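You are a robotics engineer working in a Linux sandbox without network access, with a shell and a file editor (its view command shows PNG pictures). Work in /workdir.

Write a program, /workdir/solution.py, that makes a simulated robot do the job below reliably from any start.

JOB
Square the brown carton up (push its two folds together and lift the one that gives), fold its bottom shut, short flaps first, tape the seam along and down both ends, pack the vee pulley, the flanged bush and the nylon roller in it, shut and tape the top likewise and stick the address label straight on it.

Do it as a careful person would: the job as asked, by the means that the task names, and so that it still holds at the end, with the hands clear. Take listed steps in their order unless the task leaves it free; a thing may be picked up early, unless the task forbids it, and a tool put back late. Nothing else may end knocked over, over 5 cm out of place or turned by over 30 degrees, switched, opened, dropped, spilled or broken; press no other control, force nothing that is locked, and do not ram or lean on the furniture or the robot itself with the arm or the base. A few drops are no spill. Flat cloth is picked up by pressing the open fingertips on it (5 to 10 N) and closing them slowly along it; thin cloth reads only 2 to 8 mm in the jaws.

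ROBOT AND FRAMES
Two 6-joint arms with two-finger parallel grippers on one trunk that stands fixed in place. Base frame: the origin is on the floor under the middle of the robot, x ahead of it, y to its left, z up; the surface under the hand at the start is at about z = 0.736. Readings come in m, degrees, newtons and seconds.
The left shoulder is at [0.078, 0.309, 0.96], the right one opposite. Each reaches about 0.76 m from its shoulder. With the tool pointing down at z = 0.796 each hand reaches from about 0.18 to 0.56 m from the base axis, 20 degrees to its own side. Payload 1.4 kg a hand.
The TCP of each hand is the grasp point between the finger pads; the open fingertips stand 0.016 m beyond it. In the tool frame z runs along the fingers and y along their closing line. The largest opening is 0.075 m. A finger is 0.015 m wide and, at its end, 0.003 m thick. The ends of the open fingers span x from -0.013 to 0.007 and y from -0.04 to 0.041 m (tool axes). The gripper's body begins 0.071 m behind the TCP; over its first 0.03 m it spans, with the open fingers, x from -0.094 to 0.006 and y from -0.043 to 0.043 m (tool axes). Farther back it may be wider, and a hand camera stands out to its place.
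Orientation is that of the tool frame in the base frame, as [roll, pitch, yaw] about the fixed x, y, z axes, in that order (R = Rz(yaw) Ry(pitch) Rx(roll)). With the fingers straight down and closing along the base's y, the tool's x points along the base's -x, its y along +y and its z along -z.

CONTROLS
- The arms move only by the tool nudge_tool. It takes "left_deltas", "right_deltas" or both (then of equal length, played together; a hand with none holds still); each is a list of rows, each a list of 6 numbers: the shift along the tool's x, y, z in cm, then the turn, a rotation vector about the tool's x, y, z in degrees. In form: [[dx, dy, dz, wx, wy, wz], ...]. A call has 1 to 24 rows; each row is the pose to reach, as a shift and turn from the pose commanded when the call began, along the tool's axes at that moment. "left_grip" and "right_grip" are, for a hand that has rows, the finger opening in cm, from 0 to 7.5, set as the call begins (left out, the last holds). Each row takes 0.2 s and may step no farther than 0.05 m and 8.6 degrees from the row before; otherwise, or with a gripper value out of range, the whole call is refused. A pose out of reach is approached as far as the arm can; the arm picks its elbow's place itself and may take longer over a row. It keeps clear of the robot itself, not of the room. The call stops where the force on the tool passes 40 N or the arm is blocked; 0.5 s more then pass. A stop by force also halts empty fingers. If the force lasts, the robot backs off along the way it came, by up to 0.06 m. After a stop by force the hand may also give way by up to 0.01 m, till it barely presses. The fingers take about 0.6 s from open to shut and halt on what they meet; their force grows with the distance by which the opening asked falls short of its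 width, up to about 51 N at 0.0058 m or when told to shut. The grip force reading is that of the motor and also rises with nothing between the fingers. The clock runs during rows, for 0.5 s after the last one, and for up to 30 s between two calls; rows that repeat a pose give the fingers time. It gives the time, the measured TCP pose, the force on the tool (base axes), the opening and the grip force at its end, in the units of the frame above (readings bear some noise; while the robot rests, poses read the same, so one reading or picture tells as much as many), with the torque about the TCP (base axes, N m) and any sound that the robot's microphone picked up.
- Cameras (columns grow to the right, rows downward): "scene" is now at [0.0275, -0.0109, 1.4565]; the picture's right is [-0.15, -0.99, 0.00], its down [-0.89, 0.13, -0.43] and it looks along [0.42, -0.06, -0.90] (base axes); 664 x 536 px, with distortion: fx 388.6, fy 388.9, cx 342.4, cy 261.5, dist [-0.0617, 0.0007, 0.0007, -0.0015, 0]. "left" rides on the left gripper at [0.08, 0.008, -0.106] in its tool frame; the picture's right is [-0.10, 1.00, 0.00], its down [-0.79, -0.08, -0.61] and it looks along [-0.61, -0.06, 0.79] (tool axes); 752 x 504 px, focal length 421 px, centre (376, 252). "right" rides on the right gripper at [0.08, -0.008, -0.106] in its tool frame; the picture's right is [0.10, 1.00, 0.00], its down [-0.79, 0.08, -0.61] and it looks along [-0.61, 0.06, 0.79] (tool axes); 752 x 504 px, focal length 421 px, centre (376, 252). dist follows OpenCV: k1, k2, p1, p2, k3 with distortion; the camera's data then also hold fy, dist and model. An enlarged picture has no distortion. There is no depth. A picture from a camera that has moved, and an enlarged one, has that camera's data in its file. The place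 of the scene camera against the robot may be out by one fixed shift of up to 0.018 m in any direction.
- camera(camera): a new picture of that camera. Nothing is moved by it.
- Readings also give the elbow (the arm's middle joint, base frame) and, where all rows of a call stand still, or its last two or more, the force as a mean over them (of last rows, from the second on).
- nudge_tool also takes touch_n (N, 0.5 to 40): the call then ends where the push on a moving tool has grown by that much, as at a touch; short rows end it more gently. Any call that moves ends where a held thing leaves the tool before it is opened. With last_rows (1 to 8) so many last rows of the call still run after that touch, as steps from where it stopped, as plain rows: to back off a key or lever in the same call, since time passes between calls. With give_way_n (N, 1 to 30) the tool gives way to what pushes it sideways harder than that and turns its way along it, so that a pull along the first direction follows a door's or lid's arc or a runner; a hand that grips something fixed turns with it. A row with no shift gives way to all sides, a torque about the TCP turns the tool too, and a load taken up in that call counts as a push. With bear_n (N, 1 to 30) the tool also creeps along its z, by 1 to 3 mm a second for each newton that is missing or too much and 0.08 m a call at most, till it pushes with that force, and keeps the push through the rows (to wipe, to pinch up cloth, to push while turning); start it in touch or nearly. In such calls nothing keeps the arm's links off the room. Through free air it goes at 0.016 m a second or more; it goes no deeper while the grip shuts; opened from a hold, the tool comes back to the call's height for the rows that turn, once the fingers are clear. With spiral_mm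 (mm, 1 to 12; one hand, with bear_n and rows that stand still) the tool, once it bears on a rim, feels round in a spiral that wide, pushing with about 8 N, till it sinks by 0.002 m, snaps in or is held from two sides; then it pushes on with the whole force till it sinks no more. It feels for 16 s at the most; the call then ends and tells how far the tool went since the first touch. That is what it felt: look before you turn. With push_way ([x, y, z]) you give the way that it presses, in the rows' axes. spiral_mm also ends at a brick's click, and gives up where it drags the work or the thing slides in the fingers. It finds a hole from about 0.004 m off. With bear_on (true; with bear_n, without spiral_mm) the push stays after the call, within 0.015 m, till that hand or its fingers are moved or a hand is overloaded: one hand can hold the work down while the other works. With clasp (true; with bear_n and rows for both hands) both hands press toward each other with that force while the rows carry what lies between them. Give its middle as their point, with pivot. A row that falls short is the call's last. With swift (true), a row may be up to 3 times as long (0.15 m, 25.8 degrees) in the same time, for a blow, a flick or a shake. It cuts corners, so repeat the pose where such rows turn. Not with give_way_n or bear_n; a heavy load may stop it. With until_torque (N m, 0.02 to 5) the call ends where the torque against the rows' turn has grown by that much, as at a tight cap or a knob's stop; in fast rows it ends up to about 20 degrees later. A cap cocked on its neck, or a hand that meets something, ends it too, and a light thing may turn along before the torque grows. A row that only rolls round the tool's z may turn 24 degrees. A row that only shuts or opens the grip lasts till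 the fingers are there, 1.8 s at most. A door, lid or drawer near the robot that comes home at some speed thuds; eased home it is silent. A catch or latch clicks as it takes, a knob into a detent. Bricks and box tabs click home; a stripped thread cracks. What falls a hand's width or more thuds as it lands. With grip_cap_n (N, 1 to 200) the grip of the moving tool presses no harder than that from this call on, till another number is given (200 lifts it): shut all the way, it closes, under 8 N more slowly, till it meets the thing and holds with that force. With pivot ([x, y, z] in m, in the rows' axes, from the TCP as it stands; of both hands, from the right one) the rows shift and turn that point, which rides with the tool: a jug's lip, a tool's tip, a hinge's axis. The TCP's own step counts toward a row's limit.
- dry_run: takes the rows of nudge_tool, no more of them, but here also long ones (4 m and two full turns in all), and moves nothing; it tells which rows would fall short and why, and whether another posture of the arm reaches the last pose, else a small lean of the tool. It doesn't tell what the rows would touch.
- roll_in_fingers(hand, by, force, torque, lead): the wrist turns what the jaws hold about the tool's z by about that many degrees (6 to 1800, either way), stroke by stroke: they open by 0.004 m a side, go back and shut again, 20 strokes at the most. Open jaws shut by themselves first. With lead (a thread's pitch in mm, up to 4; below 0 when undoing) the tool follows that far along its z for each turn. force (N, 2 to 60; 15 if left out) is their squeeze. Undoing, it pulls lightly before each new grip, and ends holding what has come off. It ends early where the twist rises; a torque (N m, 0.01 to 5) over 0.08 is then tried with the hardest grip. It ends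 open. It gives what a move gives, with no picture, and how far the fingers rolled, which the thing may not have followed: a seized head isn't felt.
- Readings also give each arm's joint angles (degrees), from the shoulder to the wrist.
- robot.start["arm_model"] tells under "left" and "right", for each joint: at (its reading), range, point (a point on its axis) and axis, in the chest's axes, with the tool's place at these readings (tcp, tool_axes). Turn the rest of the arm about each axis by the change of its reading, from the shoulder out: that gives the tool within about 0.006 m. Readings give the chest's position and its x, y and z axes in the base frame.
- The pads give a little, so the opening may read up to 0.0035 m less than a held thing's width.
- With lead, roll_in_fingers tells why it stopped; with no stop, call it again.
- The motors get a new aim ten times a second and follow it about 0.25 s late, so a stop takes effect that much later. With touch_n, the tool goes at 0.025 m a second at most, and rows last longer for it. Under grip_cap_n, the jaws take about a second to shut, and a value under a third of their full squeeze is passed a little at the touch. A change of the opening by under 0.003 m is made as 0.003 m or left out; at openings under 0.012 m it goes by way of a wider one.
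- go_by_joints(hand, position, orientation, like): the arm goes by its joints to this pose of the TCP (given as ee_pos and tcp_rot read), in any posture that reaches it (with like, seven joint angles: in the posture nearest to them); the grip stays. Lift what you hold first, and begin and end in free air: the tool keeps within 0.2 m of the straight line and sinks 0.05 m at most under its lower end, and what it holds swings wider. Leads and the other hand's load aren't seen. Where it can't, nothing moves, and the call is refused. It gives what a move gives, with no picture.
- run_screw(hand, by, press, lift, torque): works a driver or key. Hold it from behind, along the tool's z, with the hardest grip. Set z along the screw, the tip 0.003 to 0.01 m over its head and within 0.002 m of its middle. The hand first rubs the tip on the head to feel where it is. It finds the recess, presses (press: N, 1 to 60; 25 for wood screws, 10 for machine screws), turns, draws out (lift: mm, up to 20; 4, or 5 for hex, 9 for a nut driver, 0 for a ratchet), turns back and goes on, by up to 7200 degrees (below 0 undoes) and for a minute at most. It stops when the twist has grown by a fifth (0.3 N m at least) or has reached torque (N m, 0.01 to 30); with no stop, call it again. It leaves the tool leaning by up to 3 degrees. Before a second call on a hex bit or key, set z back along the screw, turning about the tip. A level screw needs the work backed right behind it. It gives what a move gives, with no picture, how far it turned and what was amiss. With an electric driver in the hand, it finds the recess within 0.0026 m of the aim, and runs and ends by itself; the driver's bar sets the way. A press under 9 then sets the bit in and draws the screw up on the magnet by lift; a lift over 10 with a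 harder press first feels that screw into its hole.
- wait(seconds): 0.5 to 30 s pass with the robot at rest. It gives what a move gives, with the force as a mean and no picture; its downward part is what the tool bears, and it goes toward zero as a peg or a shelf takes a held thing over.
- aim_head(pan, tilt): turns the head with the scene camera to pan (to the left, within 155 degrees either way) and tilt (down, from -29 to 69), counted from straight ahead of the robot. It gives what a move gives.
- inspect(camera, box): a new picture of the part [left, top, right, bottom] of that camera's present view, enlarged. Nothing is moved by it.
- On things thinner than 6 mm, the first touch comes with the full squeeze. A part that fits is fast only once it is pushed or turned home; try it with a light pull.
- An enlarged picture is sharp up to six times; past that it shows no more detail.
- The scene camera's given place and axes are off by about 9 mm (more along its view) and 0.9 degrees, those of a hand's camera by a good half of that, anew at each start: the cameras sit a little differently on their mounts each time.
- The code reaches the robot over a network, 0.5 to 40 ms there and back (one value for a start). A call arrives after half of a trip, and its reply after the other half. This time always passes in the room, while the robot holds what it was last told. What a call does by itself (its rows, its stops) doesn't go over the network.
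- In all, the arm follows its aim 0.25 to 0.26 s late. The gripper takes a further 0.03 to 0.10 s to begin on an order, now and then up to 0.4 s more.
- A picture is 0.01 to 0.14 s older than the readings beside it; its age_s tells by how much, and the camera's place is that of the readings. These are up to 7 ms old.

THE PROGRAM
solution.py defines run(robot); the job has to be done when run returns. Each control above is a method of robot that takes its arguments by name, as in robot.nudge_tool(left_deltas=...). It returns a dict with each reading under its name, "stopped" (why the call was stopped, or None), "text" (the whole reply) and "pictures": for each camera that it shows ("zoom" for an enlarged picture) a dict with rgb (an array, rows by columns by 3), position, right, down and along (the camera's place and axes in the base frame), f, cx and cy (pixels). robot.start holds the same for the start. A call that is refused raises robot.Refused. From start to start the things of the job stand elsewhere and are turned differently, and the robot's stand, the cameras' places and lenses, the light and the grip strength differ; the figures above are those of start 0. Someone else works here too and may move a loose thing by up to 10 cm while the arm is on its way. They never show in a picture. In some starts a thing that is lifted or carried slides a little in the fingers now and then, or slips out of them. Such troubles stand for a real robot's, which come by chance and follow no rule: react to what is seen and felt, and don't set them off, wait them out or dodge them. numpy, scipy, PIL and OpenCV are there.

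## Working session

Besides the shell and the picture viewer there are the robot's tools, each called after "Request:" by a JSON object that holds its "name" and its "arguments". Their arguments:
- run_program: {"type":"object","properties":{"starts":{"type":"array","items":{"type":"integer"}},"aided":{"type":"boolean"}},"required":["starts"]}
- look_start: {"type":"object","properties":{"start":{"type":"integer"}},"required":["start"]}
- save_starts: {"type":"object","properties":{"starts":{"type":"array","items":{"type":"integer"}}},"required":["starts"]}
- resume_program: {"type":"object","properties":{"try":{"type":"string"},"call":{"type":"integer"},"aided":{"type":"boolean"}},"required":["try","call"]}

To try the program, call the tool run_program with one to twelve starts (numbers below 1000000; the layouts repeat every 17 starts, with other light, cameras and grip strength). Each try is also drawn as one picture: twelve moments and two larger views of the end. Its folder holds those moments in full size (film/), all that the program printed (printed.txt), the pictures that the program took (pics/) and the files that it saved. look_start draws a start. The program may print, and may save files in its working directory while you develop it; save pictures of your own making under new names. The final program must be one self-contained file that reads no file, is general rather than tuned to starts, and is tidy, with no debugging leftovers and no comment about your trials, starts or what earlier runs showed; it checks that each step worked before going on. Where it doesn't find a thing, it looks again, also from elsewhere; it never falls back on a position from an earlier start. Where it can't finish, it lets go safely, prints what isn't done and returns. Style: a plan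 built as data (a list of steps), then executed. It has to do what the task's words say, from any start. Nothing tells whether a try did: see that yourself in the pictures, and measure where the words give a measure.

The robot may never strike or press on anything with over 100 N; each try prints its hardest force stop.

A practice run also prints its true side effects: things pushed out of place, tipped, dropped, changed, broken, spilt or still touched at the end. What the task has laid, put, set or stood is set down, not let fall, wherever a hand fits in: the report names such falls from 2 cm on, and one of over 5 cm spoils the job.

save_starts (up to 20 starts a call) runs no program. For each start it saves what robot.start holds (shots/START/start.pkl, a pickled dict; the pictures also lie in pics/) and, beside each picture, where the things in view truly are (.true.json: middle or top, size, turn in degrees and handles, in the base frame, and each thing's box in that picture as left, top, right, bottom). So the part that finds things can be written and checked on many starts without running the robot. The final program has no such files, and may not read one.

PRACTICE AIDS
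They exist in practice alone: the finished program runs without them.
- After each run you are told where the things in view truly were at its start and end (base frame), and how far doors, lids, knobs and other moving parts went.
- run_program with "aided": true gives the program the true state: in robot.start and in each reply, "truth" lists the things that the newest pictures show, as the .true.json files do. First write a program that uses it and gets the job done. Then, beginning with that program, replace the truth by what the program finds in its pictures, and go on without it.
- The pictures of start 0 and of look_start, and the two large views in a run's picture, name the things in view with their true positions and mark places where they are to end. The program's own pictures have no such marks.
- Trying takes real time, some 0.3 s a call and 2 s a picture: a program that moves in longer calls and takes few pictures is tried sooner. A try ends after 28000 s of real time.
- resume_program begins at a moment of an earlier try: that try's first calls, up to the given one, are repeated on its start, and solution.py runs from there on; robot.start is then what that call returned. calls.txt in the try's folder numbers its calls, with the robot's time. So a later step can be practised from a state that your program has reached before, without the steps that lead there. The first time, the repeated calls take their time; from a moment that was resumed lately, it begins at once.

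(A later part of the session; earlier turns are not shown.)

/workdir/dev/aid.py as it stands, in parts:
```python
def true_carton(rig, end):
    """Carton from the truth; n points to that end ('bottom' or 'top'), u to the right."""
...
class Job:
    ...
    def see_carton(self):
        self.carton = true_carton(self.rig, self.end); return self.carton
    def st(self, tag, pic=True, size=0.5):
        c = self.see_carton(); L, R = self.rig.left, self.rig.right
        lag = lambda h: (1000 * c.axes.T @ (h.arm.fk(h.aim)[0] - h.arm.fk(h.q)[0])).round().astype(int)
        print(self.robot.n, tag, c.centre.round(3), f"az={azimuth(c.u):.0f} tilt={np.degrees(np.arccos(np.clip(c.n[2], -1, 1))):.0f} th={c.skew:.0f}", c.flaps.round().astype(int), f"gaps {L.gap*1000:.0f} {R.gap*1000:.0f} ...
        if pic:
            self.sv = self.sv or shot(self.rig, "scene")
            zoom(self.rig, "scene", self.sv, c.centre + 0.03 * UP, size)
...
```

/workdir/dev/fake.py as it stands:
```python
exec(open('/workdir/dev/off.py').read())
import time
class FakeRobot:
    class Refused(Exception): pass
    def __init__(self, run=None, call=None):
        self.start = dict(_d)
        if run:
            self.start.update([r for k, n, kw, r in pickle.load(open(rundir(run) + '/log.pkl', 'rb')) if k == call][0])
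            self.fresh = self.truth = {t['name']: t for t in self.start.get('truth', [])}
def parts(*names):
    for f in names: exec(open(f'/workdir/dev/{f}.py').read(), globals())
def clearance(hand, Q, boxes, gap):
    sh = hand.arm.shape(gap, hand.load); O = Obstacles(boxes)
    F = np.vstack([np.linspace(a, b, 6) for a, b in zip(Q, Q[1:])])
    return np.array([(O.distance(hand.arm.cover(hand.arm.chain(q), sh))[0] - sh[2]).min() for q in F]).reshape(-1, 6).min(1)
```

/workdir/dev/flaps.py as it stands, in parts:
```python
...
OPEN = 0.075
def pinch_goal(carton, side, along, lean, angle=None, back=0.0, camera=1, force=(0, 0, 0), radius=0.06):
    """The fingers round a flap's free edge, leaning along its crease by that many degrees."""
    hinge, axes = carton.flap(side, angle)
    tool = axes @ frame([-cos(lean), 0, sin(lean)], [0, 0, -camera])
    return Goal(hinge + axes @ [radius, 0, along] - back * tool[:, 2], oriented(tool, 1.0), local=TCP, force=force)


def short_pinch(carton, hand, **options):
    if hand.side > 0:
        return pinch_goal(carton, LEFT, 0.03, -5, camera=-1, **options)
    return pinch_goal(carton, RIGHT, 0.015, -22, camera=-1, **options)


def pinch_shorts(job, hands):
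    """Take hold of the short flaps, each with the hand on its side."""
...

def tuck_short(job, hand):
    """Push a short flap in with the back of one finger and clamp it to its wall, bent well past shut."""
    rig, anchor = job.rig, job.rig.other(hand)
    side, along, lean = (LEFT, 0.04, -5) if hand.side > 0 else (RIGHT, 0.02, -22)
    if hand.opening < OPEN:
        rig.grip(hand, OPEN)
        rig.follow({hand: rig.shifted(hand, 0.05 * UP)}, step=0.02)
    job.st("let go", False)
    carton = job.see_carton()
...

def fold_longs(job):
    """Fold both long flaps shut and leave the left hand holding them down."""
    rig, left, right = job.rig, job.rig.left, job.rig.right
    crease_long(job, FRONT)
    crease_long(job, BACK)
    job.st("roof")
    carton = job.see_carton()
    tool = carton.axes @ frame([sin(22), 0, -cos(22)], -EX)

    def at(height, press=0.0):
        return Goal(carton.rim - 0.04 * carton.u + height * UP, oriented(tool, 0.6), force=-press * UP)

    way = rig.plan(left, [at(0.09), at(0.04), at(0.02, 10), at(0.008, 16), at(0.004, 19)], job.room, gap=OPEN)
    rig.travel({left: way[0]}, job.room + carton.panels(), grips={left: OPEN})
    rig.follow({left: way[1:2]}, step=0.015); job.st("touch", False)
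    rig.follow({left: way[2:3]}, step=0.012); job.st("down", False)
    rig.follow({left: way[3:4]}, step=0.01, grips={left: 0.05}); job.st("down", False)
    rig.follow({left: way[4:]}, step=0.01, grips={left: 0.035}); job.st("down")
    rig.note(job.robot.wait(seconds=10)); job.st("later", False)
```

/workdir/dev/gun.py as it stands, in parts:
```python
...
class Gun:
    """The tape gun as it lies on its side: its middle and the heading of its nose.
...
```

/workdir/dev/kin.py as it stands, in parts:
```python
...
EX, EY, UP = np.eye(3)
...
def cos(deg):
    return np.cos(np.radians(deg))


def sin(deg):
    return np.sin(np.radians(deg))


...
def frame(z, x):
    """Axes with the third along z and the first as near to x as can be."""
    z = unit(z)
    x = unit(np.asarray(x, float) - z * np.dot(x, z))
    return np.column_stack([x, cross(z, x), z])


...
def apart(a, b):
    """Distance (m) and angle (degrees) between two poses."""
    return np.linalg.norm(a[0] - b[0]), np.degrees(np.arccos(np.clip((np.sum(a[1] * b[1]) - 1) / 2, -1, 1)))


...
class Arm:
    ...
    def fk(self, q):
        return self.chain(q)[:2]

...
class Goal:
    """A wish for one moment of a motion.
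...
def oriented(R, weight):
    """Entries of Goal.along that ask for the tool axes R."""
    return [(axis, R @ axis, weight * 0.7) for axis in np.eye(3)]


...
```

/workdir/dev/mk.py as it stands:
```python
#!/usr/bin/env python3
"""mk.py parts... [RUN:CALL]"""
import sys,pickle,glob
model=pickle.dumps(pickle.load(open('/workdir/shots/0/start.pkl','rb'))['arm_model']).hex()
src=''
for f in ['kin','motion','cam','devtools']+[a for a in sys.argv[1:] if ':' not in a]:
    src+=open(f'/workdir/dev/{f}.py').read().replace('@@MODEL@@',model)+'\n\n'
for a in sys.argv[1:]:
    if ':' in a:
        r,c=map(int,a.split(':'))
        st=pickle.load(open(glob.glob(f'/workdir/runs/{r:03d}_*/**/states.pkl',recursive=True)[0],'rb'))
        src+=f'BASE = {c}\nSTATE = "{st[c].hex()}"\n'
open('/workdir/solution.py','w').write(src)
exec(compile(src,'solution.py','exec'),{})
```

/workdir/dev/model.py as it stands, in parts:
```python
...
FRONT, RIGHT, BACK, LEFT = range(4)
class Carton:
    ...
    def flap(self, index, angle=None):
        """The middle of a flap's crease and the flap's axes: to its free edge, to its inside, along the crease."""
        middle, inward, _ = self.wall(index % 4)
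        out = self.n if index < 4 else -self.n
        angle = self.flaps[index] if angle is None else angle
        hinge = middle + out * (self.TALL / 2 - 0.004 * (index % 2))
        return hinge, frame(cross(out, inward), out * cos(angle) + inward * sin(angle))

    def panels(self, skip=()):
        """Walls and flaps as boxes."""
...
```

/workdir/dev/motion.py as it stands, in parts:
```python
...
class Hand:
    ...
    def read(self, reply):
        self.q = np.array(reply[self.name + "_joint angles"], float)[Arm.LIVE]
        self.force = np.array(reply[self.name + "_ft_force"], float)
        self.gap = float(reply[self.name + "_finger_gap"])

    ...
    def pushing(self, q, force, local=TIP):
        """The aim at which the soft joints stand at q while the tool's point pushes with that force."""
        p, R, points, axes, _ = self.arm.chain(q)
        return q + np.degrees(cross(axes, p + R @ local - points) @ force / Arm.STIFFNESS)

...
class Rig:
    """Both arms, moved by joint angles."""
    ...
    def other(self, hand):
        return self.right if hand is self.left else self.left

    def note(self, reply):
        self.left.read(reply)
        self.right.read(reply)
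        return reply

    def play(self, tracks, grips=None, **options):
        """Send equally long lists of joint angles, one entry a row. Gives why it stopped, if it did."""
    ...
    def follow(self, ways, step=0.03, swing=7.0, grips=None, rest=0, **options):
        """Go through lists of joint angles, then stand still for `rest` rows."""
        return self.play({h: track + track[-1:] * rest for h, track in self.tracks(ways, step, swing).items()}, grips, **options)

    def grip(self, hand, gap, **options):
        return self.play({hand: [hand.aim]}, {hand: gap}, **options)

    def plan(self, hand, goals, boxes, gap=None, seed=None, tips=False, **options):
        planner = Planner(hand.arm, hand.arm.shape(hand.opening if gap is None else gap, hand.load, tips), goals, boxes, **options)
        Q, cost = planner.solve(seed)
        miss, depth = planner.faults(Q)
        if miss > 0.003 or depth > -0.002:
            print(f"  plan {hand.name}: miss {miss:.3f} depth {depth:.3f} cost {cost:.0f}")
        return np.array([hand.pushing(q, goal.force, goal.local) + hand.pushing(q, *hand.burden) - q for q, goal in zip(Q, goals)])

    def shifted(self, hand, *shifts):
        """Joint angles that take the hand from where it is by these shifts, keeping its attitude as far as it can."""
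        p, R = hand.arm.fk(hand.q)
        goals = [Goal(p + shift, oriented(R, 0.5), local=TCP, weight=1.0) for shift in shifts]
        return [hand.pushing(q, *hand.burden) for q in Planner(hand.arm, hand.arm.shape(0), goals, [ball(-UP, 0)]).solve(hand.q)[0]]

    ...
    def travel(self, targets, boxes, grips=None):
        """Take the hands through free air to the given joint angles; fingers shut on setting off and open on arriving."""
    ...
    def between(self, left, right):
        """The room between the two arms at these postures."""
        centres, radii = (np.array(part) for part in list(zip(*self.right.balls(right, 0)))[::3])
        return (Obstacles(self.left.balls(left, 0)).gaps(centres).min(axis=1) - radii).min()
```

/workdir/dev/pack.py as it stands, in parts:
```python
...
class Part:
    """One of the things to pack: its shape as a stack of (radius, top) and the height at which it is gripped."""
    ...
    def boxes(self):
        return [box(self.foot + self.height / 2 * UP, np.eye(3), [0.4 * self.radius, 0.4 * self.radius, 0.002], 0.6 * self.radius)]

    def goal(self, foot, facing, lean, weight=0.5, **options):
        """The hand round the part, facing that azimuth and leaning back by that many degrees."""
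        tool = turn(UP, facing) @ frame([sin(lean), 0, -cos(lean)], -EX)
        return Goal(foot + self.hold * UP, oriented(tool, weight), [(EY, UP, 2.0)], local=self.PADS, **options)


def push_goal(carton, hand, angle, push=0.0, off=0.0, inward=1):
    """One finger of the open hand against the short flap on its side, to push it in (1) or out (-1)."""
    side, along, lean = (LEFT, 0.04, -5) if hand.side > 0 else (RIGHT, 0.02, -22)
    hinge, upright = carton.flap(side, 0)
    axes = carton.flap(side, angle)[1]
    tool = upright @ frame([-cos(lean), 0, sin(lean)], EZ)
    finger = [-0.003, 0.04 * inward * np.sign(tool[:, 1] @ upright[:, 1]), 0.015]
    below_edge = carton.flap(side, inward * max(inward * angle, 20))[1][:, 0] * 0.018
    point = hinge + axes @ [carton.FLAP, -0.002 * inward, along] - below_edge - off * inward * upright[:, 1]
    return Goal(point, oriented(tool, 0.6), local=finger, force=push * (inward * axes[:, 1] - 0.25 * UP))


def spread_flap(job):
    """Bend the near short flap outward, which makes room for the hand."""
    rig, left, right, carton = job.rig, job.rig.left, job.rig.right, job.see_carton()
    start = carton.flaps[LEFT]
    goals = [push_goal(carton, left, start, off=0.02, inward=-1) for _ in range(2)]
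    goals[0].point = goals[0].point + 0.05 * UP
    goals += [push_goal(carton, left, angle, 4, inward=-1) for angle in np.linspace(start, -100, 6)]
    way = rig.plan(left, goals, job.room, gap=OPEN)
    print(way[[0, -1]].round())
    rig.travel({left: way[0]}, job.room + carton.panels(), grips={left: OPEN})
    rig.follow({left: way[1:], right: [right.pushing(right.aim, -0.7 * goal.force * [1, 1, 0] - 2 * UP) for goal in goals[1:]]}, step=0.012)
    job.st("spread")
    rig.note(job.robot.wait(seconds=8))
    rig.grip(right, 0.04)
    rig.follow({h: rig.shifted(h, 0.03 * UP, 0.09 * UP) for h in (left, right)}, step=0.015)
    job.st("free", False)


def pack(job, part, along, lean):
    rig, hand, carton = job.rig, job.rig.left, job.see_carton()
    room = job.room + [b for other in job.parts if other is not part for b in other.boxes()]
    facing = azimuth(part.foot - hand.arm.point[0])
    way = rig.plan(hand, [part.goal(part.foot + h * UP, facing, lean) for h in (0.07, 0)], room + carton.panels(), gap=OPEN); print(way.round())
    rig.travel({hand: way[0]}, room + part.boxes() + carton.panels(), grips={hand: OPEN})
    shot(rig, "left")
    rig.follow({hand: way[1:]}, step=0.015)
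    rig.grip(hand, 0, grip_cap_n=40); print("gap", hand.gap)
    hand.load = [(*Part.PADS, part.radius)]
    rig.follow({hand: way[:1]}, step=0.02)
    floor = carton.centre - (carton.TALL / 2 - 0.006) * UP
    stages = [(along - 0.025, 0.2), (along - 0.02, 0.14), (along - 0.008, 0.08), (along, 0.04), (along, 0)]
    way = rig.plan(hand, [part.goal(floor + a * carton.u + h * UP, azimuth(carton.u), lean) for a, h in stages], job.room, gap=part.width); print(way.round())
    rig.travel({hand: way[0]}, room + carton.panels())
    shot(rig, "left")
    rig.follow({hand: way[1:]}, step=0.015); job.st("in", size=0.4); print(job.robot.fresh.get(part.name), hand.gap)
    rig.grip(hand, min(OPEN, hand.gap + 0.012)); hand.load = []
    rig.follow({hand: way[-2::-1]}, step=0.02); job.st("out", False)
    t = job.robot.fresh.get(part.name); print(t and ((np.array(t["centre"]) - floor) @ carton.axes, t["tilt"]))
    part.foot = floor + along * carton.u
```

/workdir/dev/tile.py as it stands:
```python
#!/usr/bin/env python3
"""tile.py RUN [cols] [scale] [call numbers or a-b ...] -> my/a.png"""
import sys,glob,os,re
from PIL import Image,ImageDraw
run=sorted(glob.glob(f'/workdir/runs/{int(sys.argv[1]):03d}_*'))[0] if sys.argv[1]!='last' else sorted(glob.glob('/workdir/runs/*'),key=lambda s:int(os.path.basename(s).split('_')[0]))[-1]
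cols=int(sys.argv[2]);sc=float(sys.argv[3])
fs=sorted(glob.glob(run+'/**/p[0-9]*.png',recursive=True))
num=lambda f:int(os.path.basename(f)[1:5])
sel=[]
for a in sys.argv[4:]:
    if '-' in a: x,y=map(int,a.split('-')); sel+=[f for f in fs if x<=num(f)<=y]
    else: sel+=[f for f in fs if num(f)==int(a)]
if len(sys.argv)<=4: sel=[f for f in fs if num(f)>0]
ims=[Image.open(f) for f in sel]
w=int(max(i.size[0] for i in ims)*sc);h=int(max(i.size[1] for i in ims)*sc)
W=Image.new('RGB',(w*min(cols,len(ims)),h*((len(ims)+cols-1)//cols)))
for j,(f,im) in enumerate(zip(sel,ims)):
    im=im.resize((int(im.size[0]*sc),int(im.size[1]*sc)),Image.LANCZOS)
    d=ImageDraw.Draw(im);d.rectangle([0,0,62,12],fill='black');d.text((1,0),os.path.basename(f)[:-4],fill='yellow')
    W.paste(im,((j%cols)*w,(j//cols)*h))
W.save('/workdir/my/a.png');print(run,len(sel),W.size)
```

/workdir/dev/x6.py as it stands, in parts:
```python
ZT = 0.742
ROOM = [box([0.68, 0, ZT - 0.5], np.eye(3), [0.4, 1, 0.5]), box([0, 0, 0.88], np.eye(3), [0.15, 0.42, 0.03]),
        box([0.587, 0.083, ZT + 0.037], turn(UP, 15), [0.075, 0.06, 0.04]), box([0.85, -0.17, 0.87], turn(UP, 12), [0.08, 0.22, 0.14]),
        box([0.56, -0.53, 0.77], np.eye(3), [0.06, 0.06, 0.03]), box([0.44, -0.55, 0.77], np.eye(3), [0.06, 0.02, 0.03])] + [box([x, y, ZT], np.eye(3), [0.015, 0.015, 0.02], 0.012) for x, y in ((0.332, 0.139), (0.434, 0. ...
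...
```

Request:
{"name": "resume_program", "arguments": {"try": "043_start6", "call": 174, "aided": true}}

```text
start 6: the program ran to its end; ended at 503 s after 47 calls; force stops 0; side effects: none; picture: runs/044_start6/film.png
truly, at the start (base frame, m): brown carton middle [0.444, -0.187, 0.744], turned -96.0 degrees; vee pulley middle [0.332, 0.139, 0.756], turned -128.0 degrees; brown carton inside top [0.403, -0.182, 0.82], turned -96.0 degrees; flanged bush middle [0.434, 0.184, 0.757], turned 146.0 degrees; nylon roller middle [0.451, 0.069, 0.758], turned -34.0 degrees; address label middle [0.555, 0.074, 0.817], turned -75.0 degrees; top nut middle [0.378, 0.557, 0.749], turned 94.0 degrees; brown carton left bottom flap middle [0.366, -0.148, 0.75], turned to 0.0 degrees (shut 90.0, open 0.0); brown carton front bottom flap middle [0.359, -0.178, 0.744], turned to 0.0 degrees (shut 90.0, open 0.0); die spring middle [0.485, 0.524, 0.767], turned -86.0 degrees; brown carton left wall middle [0.448, -0.157, 0.75], turned to 2.0 degrees (shut 90.0, open 0.0); brown carton back bottom flap middle [0.343, -0.327, 0.753], turned to 0.0 degrees (shut 90.0, open 0.0); brown carton back wall middle [0.429, -0.336, 0.753], turned to 178.0 degrees (shut 90.0, open 0.0); strip guide middle [0.343, 0.71, 0.747], turned -80.0 degrees; backing plate middle [0.468, 0.643, 0.752], turned -89.0 degrees; brown carton left top flap middle [0.53, -0.165, 0.75], turned to 0.0 degrees (shut 90.0, open 0.0)
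truly, at the end (base frame, m): brown carton middle [0.394, -0.159, 0.792], turned 151.0 degrees; vee pulley middle [0.486, -0.132, 0.766], turned -127.0 degrees; brown carton inside top [0.431, -0.091, 0.75], turned 151.0 degrees; flanged bush middle [0.437, -0.107, 0.766], turned 133.0 degrees; nylon roller middle [0.478, 0.139, 0.758], turned -32.0 degrees; address label middle [0.555, 0.075, 0.817], turned -75.0 degrees; brown carton right top flap middle [0.304, -0.023, 0.853], turned to -63.2 degrees (shut 90.0, open 0.0); brown carton front top flap middle [0.394, -0.158, 0.878], turned to 0.6 degrees (shut 90.0, open 0.0); brown carton back top flap middle [0.462, -0.021, 0.878], turned to 0.5 degrees (shut 90.0, open 0.0); brown carton right wall middle [0.335, -0.038, 0.792], turned to 87.4 degrees (shut 90.0, open 0.0); brown carton left top flap middle [0.523, -0.141, 0.874], turned to -1.1 degrees (shut 90.0, open 0.0); brown carton back wall middle [0.462, -0.021, 0.792], turned to 92.6 degrees (shut 90.0, open 0.0); brown carton right bottom flap middle [0.368, -0.055, 0.754], turned to 100.1 degrees (shut 90.0, open 0.0); brown carton front bottom flap middle [0.413, -0.125, 0.744], turned to 90.4 degrees (shut 90.0, open 0.0); brown carton back bottom flap middle [0.444, -0.054, 0.744], turned to 90.6 degrees (shut 90.0, open 0.0); brown carton left wall middle [0.522, -0.141, 0.792], turned to 87.4 degrees (shut 90.0, open 0.0)
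truly, parts that move: brown carton left bottom flap turns from 90 (shut) to 0 (open) degrees: 0 at the start, 0 to 103.7 on the way, 94.2 at the end; brown carton front bottom flap turns from 90 (shut) to 0 (open) degrees: 0 at the start, 0 to 90.6 on the way, 90.4 at the end; brown carton left wall turns from 90 (shut) to 0 (open) degrees: 2 at the start, 2 to 87.4 on the way, 87.4 at the end; brown carton back bottom flap turns from 90 (shut) to 0 (open) degrees: 0 at the start, 0 to 90.7 on the way, 90.6 at the end; brown carton back wall turns from 90 (shut) to 0 (open) degrees: 178 at the start, 92.6 to 178 on the way, 92.6 at the end; brown carton left top flap turns from 90 (shut) to 0 (open) degrees: 0 at the start, -3.7 to 0 on the way, -1.1 at the end; brown carton back top flap turns from 90 (shut) to 0 (open) degrees: 0.5 at the start, 0.5 to 0.5 on the way, 0.5 at the end; brown carton front top flap turns from 90 (shut) to 0 (open) degrees: 0.6 at the start, 0.6 to 0.6 on the way, 0.6 at the end
  81.  85. -67.]
 [ 50.  39.  86.  53.  85. -65.]]
178 spread [ 0.43  -0.093  0.792] az=-28 tilt=0 th=93 [   1   -4    0 -105   90  103   91    0] gaps 75 3 lag [ -3  -1 -12] [ -7 -10 -16]
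  [182] nudge_tool stopped=None {'right hand out of reach, approached as far as the arm can': "row 1 (row 1: the arm can't take that pose from this posture; short by 0.0 m and 6.0 degrees)"}
184 free [ 0.429 -0.093  0.792] az=-28 tilt=0 th=93 [  1  -1   0 -63  90 102  91 102] gaps 75 40 lag [ 0 -1  4] [0 0 1]
[[ 31.  -2. 157. -20.  90.  -0.]
 [ 31.  21. 160. -46.  90.  -0.]]
gap 0.0528
  plan left: miss 0.003 depth 0.002 cost 305
[[ 49.  40.  63.  34. 105.  15.]
 [ 48.  42.  72.  23. 104.  15.]
 [ 48.  49.  74.  14. 104.  15.]
 [ 48.  55.  74.   9. 104.  14.]
 [ 48.  59.  75.   3. 104.  14.]]
193 in [ 0.428 -0.092  0.792] az=-28 tilt=0 th=93 [  1  -1   0 -63  90  98  91 102] gaps 53 40 lag [-1  3 -6] [-1  1 -2]
{'name': 'vee pulley', 'centre': [0.484, -0.132, 0.769], 'size': [0.054, 0.054, 0.028], 'yaw': -126.0, 'tilt': 8, 'foot_top_z': [0.751, 0.788]} 0.0528
196 out [ 0.426 -0.091  0.792] az=-28 tilt=0 th=93 [  1  -1   0 -63  90  98  91 102] gaps 65 40 lag [0 0 7] [-1  1 -2]
(array([ 0.066 , -0.0098,  0.019 ]), 8)
[[ 17.  30.  99.  39.  90.  -0.]
 [ 17.  38. 104.  26.  90.  -0.]]
gap 0.0317
[[48. 57. 20. 81. 97. 18.]
 [48. 66. 17. 81. 95. 19.]
 [47. 74. 14. 78. 95. 18.]
 [47. 79. 14. 74. 94. 18.]
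 [46. 83. 14. 71. 94. 18.]]
205 in [ 0.426 -0.091  0.792] az=-28 tilt=0 th=93 [  1  -1   0 -63  90  94  91 102] gaps 32 40 lag [ -3   2 -10] [-1  1 -2]
{'name': 'flanged bush', 'centre': [0.438, -0.109, 0.77], 'size': [0.046, 0.046, 0.03], 'yaw': 135.0, 'tilt': 1, 'foot_top_z': [0.754, 0.786]} 0.0317
208 out [ 0.426 -0.091  0.792] az=-28 tilt=0 th=93 [  1  -1   0 -63  90  94  91 102] gaps 44 40 lag [ 0 -2  4] [ 0  1 -3]
(array([ 0.0161, -0.0109,  0.016 ]), 15)
[[30. 58. 51. 71. 89.  4.]
 [30. 48. 86. 33. 95. 22.]]
gap 0.0
[[50. 46. 39. 81. 95. 20.]
 [49. 55. 37. 81. 92. 20.]
 [48. 66. 30. 81. 91. 20.]
 [47. 74. 23. 81. 91. 19.]
 [47. 80. 20. 79. 90. 19.]]
217 in [ 0.426 -0.091  0.792] az=-28 tilt=0 th=93 [  1  -1   0 -63  90  94  91 101] gaps 0 40 lag [-3  2 -6] [ 0  1 -3]
{'name': 'nylon roller', 'centre': [0.478, 0.139, 0.758], 'size': [0.044, 0.044, 0.032], 'yaw': -32.0, 'tilt': 0, 'foot_top_z': [0.742, 0.774]} 0.0
220 out [ 0.428 -0.09   0.792] az=-29 tilt=0 th=93 [  1  -1   0 -63  90  94  91 100] gaps 12 40 lag [ 1 -1  8] [ 0  1 -3]
(array([-0.0612,  0.2275,  0.0079]), 0)
```

```bash
cd /workdir && python3 dev/tile.py last 4 0.5; head -20 runs/044*/printed.txt
```

```text
/workdir/runs/044_start6 12 (1504, 804)
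[[ 48.  43.  51.  81.  85. -67.]
 [ 50.  39.  86.  53.  85. -65.]]
178 spread [ 0.43  -0.093  0.792] az=-28 tilt=0 th=93 [   1   -4    0 -105   90  103   91    0] gaps 75 3 lag [ -3  -1 -12] [ -7 -10 -16]
  [182] nudge_tool stopped=None {'right hand out of reach, approached as far as the arm can': "row 1 (row 1: the arm can't take that pose from this posture; short by 0.0 m and 6.0 degrees)"}
184 free [ 0.429 -0.093  0.792] az=-28 tilt=0 th=93 [  1  -1   0 -63  90 102  91 102] gaps 75 40 lag [ 0 -1  4] [0 0 1]
[[ 31.  -2. 157. -20.  90.  -0.]
 [ 31.  21. 160. -46.  90.  -0.]]
gap 0.0528
  plan left: miss 0.003 depth 0.002 cost 305
[[ 49.  40.  63.  34. 105.  15.]
 [ 48.  42.  72.  23. 104.  15.]
 [ 48.  49.  74.  14. 104.  15.]
 [ 48.  55.  74.   9. 104.  14.]
 [ 48.  59.  75.   3. 104.  14.]]
193 in [ 0.428 -0.092  0.792] az=-28 tilt=0 th=93 [  1  -1   0 -63  90  98  91 102] gaps 53 40 lag [-1  3 -6] [-1  1 -2]
{'name': 'vee pulley', 'centre': [0.484, -0.132, 0.769], 'size': [0.054, 0.054, 0.028], 'yaw': -126.0, 'tilt': 8, 'foot_top_z': [0.751, 0.788]} 0.0528
196 out [ 0.426 -0.091  0.792] az=-28 tilt=0 th=93 [  1  -1   0 -63  90  98  91 102] gaps 65 40 lag [0 0 7] [-1  1 -2]
(array([ 0.066 , -0.0098,  0.019 ]), 8)
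[[ 17.  30.  99.  39.  90.  -0.]
 [ 17.  38. 104.  26.  90.  -0.]]
```

View /workdir/my/a.png

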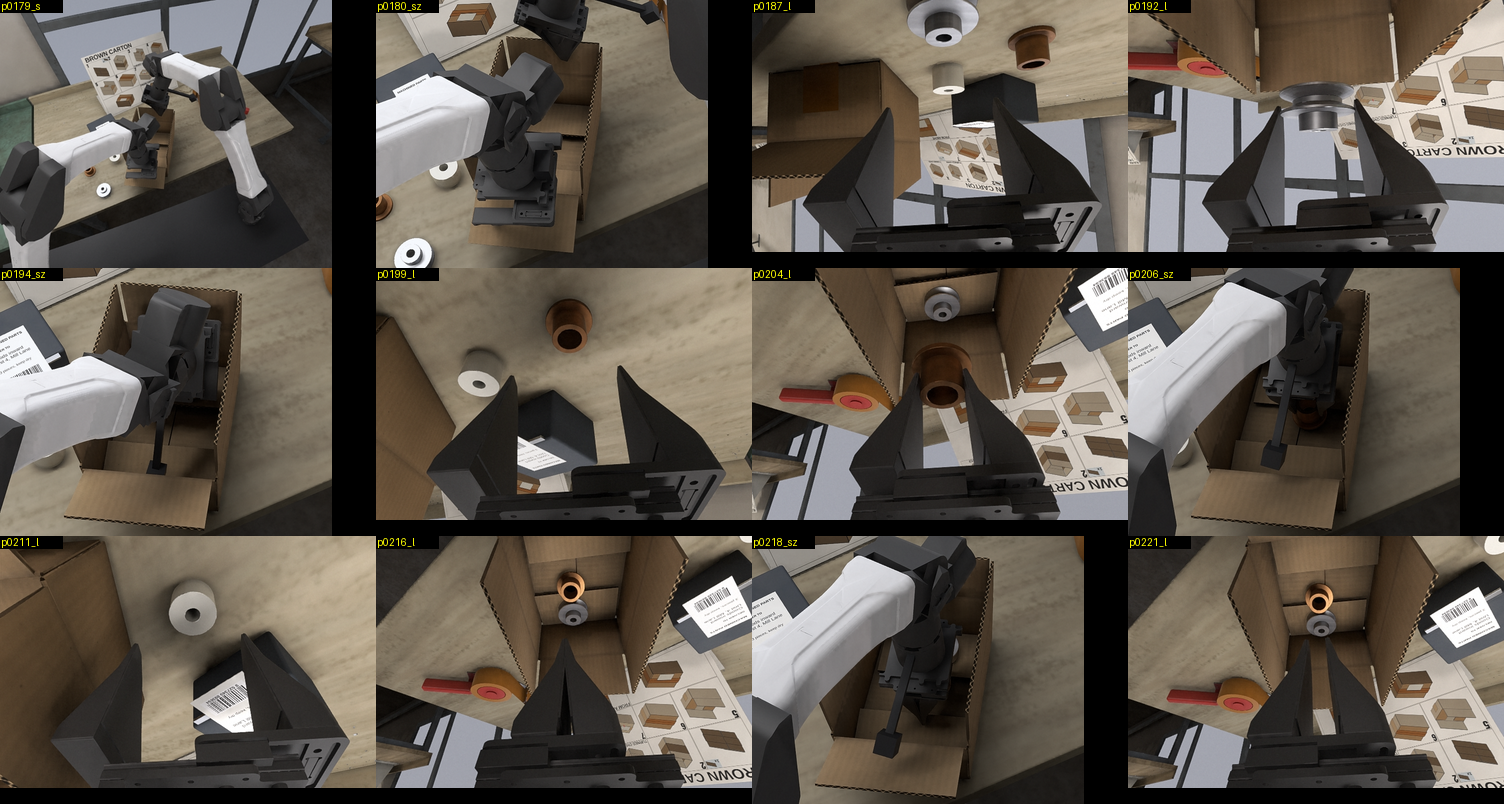

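```bash
cd /workdir
python3 - <<'E'
s=open('/workdir/dev/pack.py').read()
a=s.index("def push_goal"); b=s.index("def pack(")
moved=s[a:b]; open('/workdir/dev/pack.py','w').write(s[:a]+s[b:])
s=open('/workdir/dev/flaps.py').read()
a=s.index("def tuck_short"); b=s.index("def fold_longs")
s=s[:a]+moved[:moved.index("def spread_flap")]+'''def push_short(job, hand, end, force):
    """Push a short flap round to that angle, while the other hand holds the opposite one."""
    rig, anchor, carton = job.rig, job.rig.other(hand), job.see_carton()
    start = carton.flaps[short_side(hand)[0]]
    inward = np.sign(end - start)
    goals = [push_goal(carton, hand, start, inward, off=0.022, up=up) for up in (0.055, 0)] + [push_goal(carton, hand, start, inward)]
    for angle in np.arange(end, start, -20 * inward)[::-1]:
        goals.append(push_goal(carton, hand, angle, inward, force * np.interp(abs(angle - start), [0, 20], [0.5, 1])))
    way = rig.plan(hand, goals, job.room, gap=OPEN)
    print(way[[0, -1]].round())
    rig.travel({hand: way[0]}, job.room + carton.panels(), grips={hand: OPEN})
    held = anchor.aim
    brace = [anchor.pushing(held, -0.7 * goal.force * [1, 1, 0] - UP) for goal in goals]
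    rig.follow({hand: way[1:6], anchor: brace[1:6]}, step=0.012); job.st("half")
    rig.follow({hand: way[6:], anchor: brace[6:-1] + [held]}, step=0.012); job.st("round", False)
    return carton


def let_go(job, hands, gap=OPEN, rise=0.06):
    rig = job.rig
    rig.play({h: [h.aim] for h in hands}, {h: gap for h in hands})
    rig.follow({h: rig.shifted(h, 0.02 * UP, rise * UP) for h in hands}, step=0.02)


def spread_flap(job):
    """Bend the near short flap outward, which makes room for the hand."""
    rig = job.rig
    pinch_shorts(job, [rig.right])
    push_short(job, rig.left, -100, 4)
    rig.note(job.robot.wait(seconds=8))
    let_go(job, [rig.left, rig.right], rise=0.09)


def tuck_short(job, hand):
    """Push a short flap in and clamp it to its wall, bent well past shut."""
    rig = job.rig
    if hand.opening < OPEN:
        let_go(job, [hand])
    carton = push_short(job, hand, 130, 5)
    side, along, _ = short_side(hand)
    hinge, upright = carton.flap(side, 0)
    clamp = Goal(hinge + upright @ [-0.034, 0.014, along], push_goal(carton, hand, 0).along, force=-4.5 * UP)
    rig.follow({hand: rig.plan(hand, [clamp], job.room, seed=hand.q)}, step=0.004, grips={hand: 0.024}, grip_cap_n=20, rest=4)
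    job.st("clamped")


def fold_shorts(job):
    rig = job.rig
    if rig.right.opening > 0:
        pinch_shorts(job, [rig.right])
    tuck_short(job, rig.left)
    tuck_short(job, rig.right)
    rig.note(job.robot.wait(seconds=12))
    let_go(job, [rig.left, rig.right], 0.055, 0.13)
    job.st("shorts")


def hold_shorts(job):
    """Keep both short flaps down with the open fingers of the right hand."""
    rig, right, carton = job.rig, job.rig.right, job.see_carton()
    tool = carton.axes @ frame([0, -sin(8), -cos(8)], -EY)
    goals = [Goal(carton.rim + carton.axes @ [0, -0.042, height], oriented(tool, 0.6), force=-press * UP) for height, press in ((0.11, 0), (0.03, 0), (-0.014, 2))]
    way = rig.plan(right, goals, job.room, gap=OPEN); print(way.round())
    rig.travel({right: way[0]}, job.room + carton.panels(), grips={right: OPEN})
    rig.follow({right: way[1:]}, step=0.015); job.st("holding")


def crease_long(job, side, helper=None):
    """Take a long flap by its near end and roll it almost shut; the helper leaves once it covers the short flaps."""
    rig, left, carton = job.rig, job.rig.left, job.see_carton()
    sign = 1 if side == BACK else -1

    def at(angle, press=0.0, back=0.0):
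        return pinch_goal(carton, side, -0.089 * sign, 75 * sign, angle, back, sign, -press * UP, 0.044)

    start = carton.flaps[side]
    way = rig.plan(left, [at(start, back=0.06), at(start), at(start, 4), at(15, 5), at(32, 6), at(50, 7), at(65, 8), at(80, 8), at(65, 3), at(45), at(45, back=0.06)], job.room, gap=0.02)
    print(way[[0, 1, 4, 7, -1]].round())
    rig.travel({left: way[0]}, job.room + carton.panels(), grips={left: 0.05})
    rig.follow({left: way[1:2]}, step=0.015)
    rig.grip(left, 0, grip_cap_n=200); job.st("pinched", False)
    rig.follow({left: way[2:5]}, step=0.012, swing=5); job.st("32", bool(helper))
    if helper:
        rig.follow({helper: rig.shifted(helper, 0.03 * UP + 0.005 * carton.w, 0.08 * UP + 0.03 * carton.w, 0.14 * UP + 0.03 * carton.w + 0.06 * carton.u)}, step=0.02)
    rig.follow({left: way[5:8]}, step=0.012, swing=5); job.st("80")
    rig.note(job.robot.wait(seconds=10))
    rig.follow({left: way[8:10]}, step=0.012, swing=5)
    rig.grip(left, 0.03)
    rig.follow({left: way[10:]}, step=0.015); job.st("free", False)


'''+s[b:]
s=s.replace('''def push_goal(carton, hand, angle, push=0.0, off=0.0, inward=1):''','''def push_goal(carton, hand, angle, inward=1, push=0.0, off=0.0, up=0.0):''')
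s=s.replace('''(LEFT, 0.04, -5) if hand.side > 0 else (RIGHT, 0.02, -22)
    hinge, upright''','''short_side(hand)
    hinge, upright''')
s=s.replace("[1][:, 0] * 0.018","[1][:, 0] * np.interp(angle, [90, 135], [0.018, 0.03])").replace("- off * inward * upright[:, 1]","+ upright @ [up, -off * inward, 0]")
s=s.replace('''def short_pinch(carton, hand, **options):
    if hand.side > 0:
        return pinch_goal(carton, LEFT, 0.03, -5, camera=-1, **options)
    return pinch_goal(carton, RIGHT, 0.015, -22, camera=-1, **options)
''','''def short_side(hand):
    """A hand's short flap, where along its crease the hand works, and how it leans."""
    return (LEFT, 0.035, -5) if hand.side > 0 else (RIGHT, 0.018, -22)


def short_pinch(carton, hand, **options):
    return pinch_goal(carton, *short_side(hand), camera=-1, **options)
''')
open('/workdir/dev/flaps.py','w').write(s)
E
cat > dev/e31.py <<'E'
def main(robot):
    job = Job(robot, "top"); rig = job.rig; L, R = rig.left, rig.right
    job.room = ROOM[:4] + Gun([0.585, -0.49, ZT], 45).boxes()
    job.parts = [Part("nylon roller", [(0.022, 0.032)], 0.021)]
    job.parts[0].foot = np.r_[0.478, 0.139, ZT]
    pack(job, job.parts[0], -0.044, 8)
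    fold_shorts(job)
E
cat > /tmp/c2.py <<'E'
exec(open('/workdir/dev/fake.py').read()); parts('model','x6','aid','flaps','gun')
rig=Rig(FakeRobot(44,220)); c=true_carton(rig,'top'); L,R=rig.left,rig.right
tool = c.axes @ frame([0, -sin(8), -cos(8)], -EY)
QR=rig.plan(R,[Goal(c.rim + c.axes @ [0, -0.042, -0.014], oriented(tool, 0.6))],ROOM,gap=OPEN); print(QR.round())
print(clearance(R,[QR[0],QR[0]],c.panels(skip=(1,3)),OPEN))
for lean in (82,75,65):
  for side in (FRONT,BACK):
    sign = 1 if side == BACK else -1
    at=lambda angle,back=0:pinch_goal(c, side, -0.089 * sign, lean * sign, angle, back, sign, 0 * UP, 0.044)
    G=[at(0,0.06),at(0),at(32),at(60),at(80),at(45),at(45,0.06)]
    Q=rig.plan(L,G,ROOM,gap=0.02); L.opening=0.03
    print(lean,side,*Q[[0,2,4,6]].round().astype(int),[round(apart(L.arm.fk(q), (0, np.column_stack([x[1] for x in g.along])))[1]) for q, g in zip(Q, G)],[round(rig.between(q,QR[0]),3) for q in Q[:3]])
E
python3 /tmp/c2.py; python3 dev/mk.py model x6 aid flaps gun pack e31 44:220
```

```text
[[ 32.  47.  72.  68.  94. -29.]]
[0.0084]
82 0 [ 76  26 146 -74 130   4] [ 63  30 141 -69 119  38] [ 52  41 144 -81 100  82] [ 65  23 154 -75 118  39] [7, 0, 3, 9, 13, 6, 13] [np.float64(0.077), np.float64(0.028), np.float64(0.024)]
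82 2 [ 53  14 166 -81 114   4] [ 58  28 146 -74 123 -26] [ 65  34 134 -48 133 -56] [ 68  20 153 -64 133 -30] [0, 0, 2, 12, 20, 6, 8] [np.float64(0.092), np.float64(0.035), np.float64(0.036)]
75 0 [ 76  22 145 -65 130   5] [ 61  27 140 -64 113  38] [ 51  41 144 -81  97  81] [ 62  22 156 -77 112  37] [10, 0, 0, 3, 11, 0, 13] [np.float64(0.076), np.float64(0.028), np.float64(0.025)]
75 2 [ 52   2 161 -57 112   6] [ 59  25 143 -62 127 -23] [ 67  36 128 -41 142 -51] [ 71  21 149 -58 140 -29] [0, 0, 0, 8, 18, 1, 3] [np.float64(0.09), np.float64(0.036), np.float64(0.037)]
65 0 [ 71  11 139 -39 117   6] [ 57  22 137 -47 103  40] [ 45  42 142 -81  81  78] [ 49  17 154 -66  83  42] [16, 0, 0, 0, 8, 0, 12] [np.float64(0.073), np.float64(0.029), np.float64(0.026)]
65 2 [ 50  -5 151 -29 109   9] [ 60  21 135 -38 131 -15] [ 68  41 119 -30 154 -43] [ 72  19 138 -34 147 -19] [0, 0, 0, 2, 13, 0, 0] [np.float64(0.087), np.float64(0.037), np.float64(0.035)]
```

Request:
{"name": "resume_program", "arguments": {"try": "044_start6", "call": 220, "aided": true}}

```text
start 6: the program ran to its end; ended at 578 s after 37 calls; force stops 0; side effects: none; picture: runs/045_start6/film.png
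truly, at the start (base frame, m): brown carton middle [0.444, -0.187, 0.744], turned -96.0 degrees; vee pulley middle [0.332, 0.139, 0.756], turned -128.0 degrees; brown carton inside top [0.403, -0.182, 0.82], turned -96.0 degrees; flanged bush middle [0.434, 0.184, 0.757], turned 146.0 degrees; nylon roller middle [0.451, 0.069, 0.758], turned -34.0 degrees; address label middle [0.555, 0.074, 0.817], turned -75.0 degrees; top nut middle [0.378, 0.557, 0.749], turned 94.0 degrees; brown carton left bottom flap middle [0.366, -0.148, 0.75], turned to 0.0 degrees (shut 90.0, open 0.0); brown carton front bottom flap middle [0.359, -0.178, 0.744], turned to 0.0 degrees (shut 90.0, open 0.0); die spring middle [0.485, 0.524, 0.767], turned -86.0 degrees; brown carton left wall middle [0.448, -0.157, 0.75], turned to 2.0 degrees (shut 90.0, open 0.0); brown carton back bottom flap middle [0.343, -0.327, 0.753], turned to 0.0 degrees (shut 90.0, open 0.0); brown carton back wall middle [0.429, -0.336, 0.753], turned to 178.0 degrees (shut 90.0, open 0.0); strip guide middle [0.343, 0.71, 0.747], turned -80.0 degrees; backing plate middle [0.468, 0.643, 0.752], turned -89.0 degrees; brown carton left top flap middle [0.53, -0.165, 0.75], turned to 0.0 degrees (shut 90.0, open 0.0)
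truly, at the end (base frame, m): brown carton middle [0.386, -0.154, 0.792], turned 152.0 degrees; vee pulley middle [0.475, -0.126, 0.763], turned -127.0 degrees; brown carton inside top [0.422, -0.086, 0.75], turned 152.0 degrees; flanged bush middle [0.429, -0.102, 0.763], turned 133.0 degrees; nylon roller middle [0.371, -0.067, 0.765], turned -39.0 degrees; address label middle [0.555, 0.075, 0.817], turned -75.0 degrees; brown carton left top flap middle [0.479, -0.118, 0.838], turned to 87.0 degrees (shut 90.0, open 0.0); brown carton right top flap middle [0.359, -0.051, 0.841], turned to 81.8 degrees (shut 90.0, open 0.0); brown carton front top flap middle [0.386, -0.153, 0.878], turned to 0.6 degrees (shut 90.0, open 0.0); brown carton back top flap middle [0.452, -0.015, 0.878], turned to 0.2 degrees (shut 90.0, open 0.0); brown carton left wall middle [0.514, -0.134, 0.792], turned to 87.4 degrees (shut 90.0, open 0.0); brown carton right wall middle [0.325, -0.034, 0.792], turned to 87.4 degrees (shut 90.0, open 0.0); brown carton back wall middle [0.452, -0.015, 0.792], turned to 92.6 degrees (shut 90.0, open 0.0); brown carton left bottom flap middle [0.479, -0.118, 0.747], turned to 89.7 degrees (shut 90.0, open 0.0); brown carton right bottom flap middle [0.359, -0.051, 0.747], turned to 89.7 degrees (shut 90.0, open 0.0); brown carton front bottom flap middle [0.404, -0.12, 0.744], turned to 90.0 degrees (shut 90.0, open 0.0)
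truly, parts that move: brown carton left bottom flap turns from 90 (shut) to 0 (open) degrees: 0 at the start, 0 to 103.2 on the way, 89.7 at the end; brown carton front bottom flap turns from 90 (shut) to 0 (open) degrees: 0 at the start, 0 to 90.5 on the way, 90 at the end; brown carton left wall turns from 90 (shut) to 0 (open) degrees: 2 at the start, 2 to 87.4 on the way, 87.4 at the end; brown carton back bottom flap turns from 90 (shut) to 0 (open) degrees: 0 at the start, 0 to 90.6 on the way, 90 at the end; brown carton back wall turns from 90 (shut) to 0 (open) degrees: 178 at the start, 92.6 to 178 on the way, 92.6 at the end; brown carton left top flap turns from 90 (shut) to 0 (open) degrees: 0 at the start, -4.4 to 139.8 on the way, 87 at the end; brown carton right top flap turns from 90 (shut) to 0 (open) degrees: -32.8 at the start, -106.7 to 135.2 on the way, 81.8 at the end; brown carton right wall turns from 90 (shut) to 0 (open) degrees: 87.4 at the start, 87.4 to 87.4 on the way, 87.4 at the end
[[21. 46. 72. 54. 90. -0.]
 [21. 48. 85. 35. 90. -1.]]
gap 0.0432
[[49. 47. 39. 81. 95. 20.]
 [48. 54. 40. 79. 93. 19.]
 [48. 57. 48. 68. 93. 19.]
 [48. 60. 50. 62. 93. 19.]
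 [48. 63. 54. 55. 93. 19.]]
229 in [ 0.428 -0.09   0.792] az=-29 tilt=0 th=93 [  1  -1   0 -63  90  94  91  95] gaps 43 40 lag [ -3   3 -10] [ 0  1 -3]
{'name': 'nylon roller', 'centre': [0.388, -0.078, 0.773], 'size': [0.044, 0.044, 0.032], 'yaw': -40.0, 'tilt': 3, 'foot_top_z': [0.755, 0.79]} 0.0432
233 out [ 0.428 -0.09   0.792] az=-29 tilt=0 th=93 [  1  -1   0 -63  90  94  90  95] gaps 55 40 lag [-2 -2  4] [ 0  1 -3]
(array([-0.0433, -0.009 ,  0.021 ]), 5)
[[ 59.   9. 108.  61.  86. -58.]
 [ 50.  43.  87.  58.  83. -66.]]
241 half [ 0.427 -0.089  0.792] az=-30 tilt=0 th=93 [ 1 -3  0  1 90 91 90 95] gaps 75 3 lag [13 -4  7] [-23  -5  -4]
243 round [ 0.421 -0.084  0.792] az=-29 tilt=0 th=93 [  1  -4   0 134  90  91  90  91] gaps 75 3 lag [-35   6 -10] [ 4 -1  2]
244 clamped [ 0.419 -0.084  0.792] az=-28 tilt=0 th=93 [  1  -4   0 135  90  91  90  90] gaps 45 3 lag [-5  1 -9] [ 6 -1  2]
[[ 10.  55.  27.  81.  72. -51.]
 [ 15.  43.  84.  36.  77. -47.]]
249 half [ 0.419 -0.084  0.792] az=-29 tilt=0 th=93 [  1  63   0 135  90  90  90  90] gaps 45 75 lag [11 -1 -7] [-26  -9 -12]
251 round [ 0.419 -0.084  0.792] az=-29 tilt=0 th=93 [  1 140   0 135  90  90  90  90] gaps 45 75 lag [-5  2 -9] [15  0 -7]
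252 clamped [ 0.422 -0.085  0.792] az=-28 tilt=0 th=93 [  1 140   0 135  90  90  90  90] gaps 44 43 lag [-7  2 -8] [-6 -3 -8]
256 shorts [ 0.419 -0.084  0.792] az=-28 tilt=0 th=93 [ 1 87  0 82 90 90 90 90] gaps 55 55 lag [ 0 -1  4] [3 0 4]
```

```bash
cd /workdir && python3 dev/tile.py last 4 0.5; head -12 runs/045*/printed.txt
```

```text
/workdir/runs/045_start6 9 (1504, 804)
[[21. 46. 72. 54. 90. -0.]
 [21. 48. 85. 35. 90. -1.]]
gap 0.0432
[[49. 47. 39. 81. 95. 20.]
 [48. 54. 40. 79. 93. 19.]
 [48. 57. 48. 68. 93. 19.]
 [48. 60. 50. 62. 93. 19.]
 [48. 63. 54. 55. 93. 19.]]
229 in [ 0.428 -0.09   0.792] az=-29 tilt=0 th=93 [  1  -1   0 -63  90  94  91  95] gaps 43 40 lag [ -3   3 -10] [ 0  1 -3]
{'name': 'nylon roller', 'centre': [0.388, -0.078, 0.773], 'size': [0.044, 0.044, 0.032], 'yaw': -40.0, 'tilt': 3, 'foot_top_z': [0.755, 0.79]} 0.0432
233 out [ 0.428 -0.09   0.792] az=-29 tilt=0 th=93 [  1  -1   0 -63  90  94  90  95] gaps 55 40 lag [-2 -2  4] [ 0  1 -3]
(array([-0.0433, -0.009 ,  0.021 ]), 5)
```

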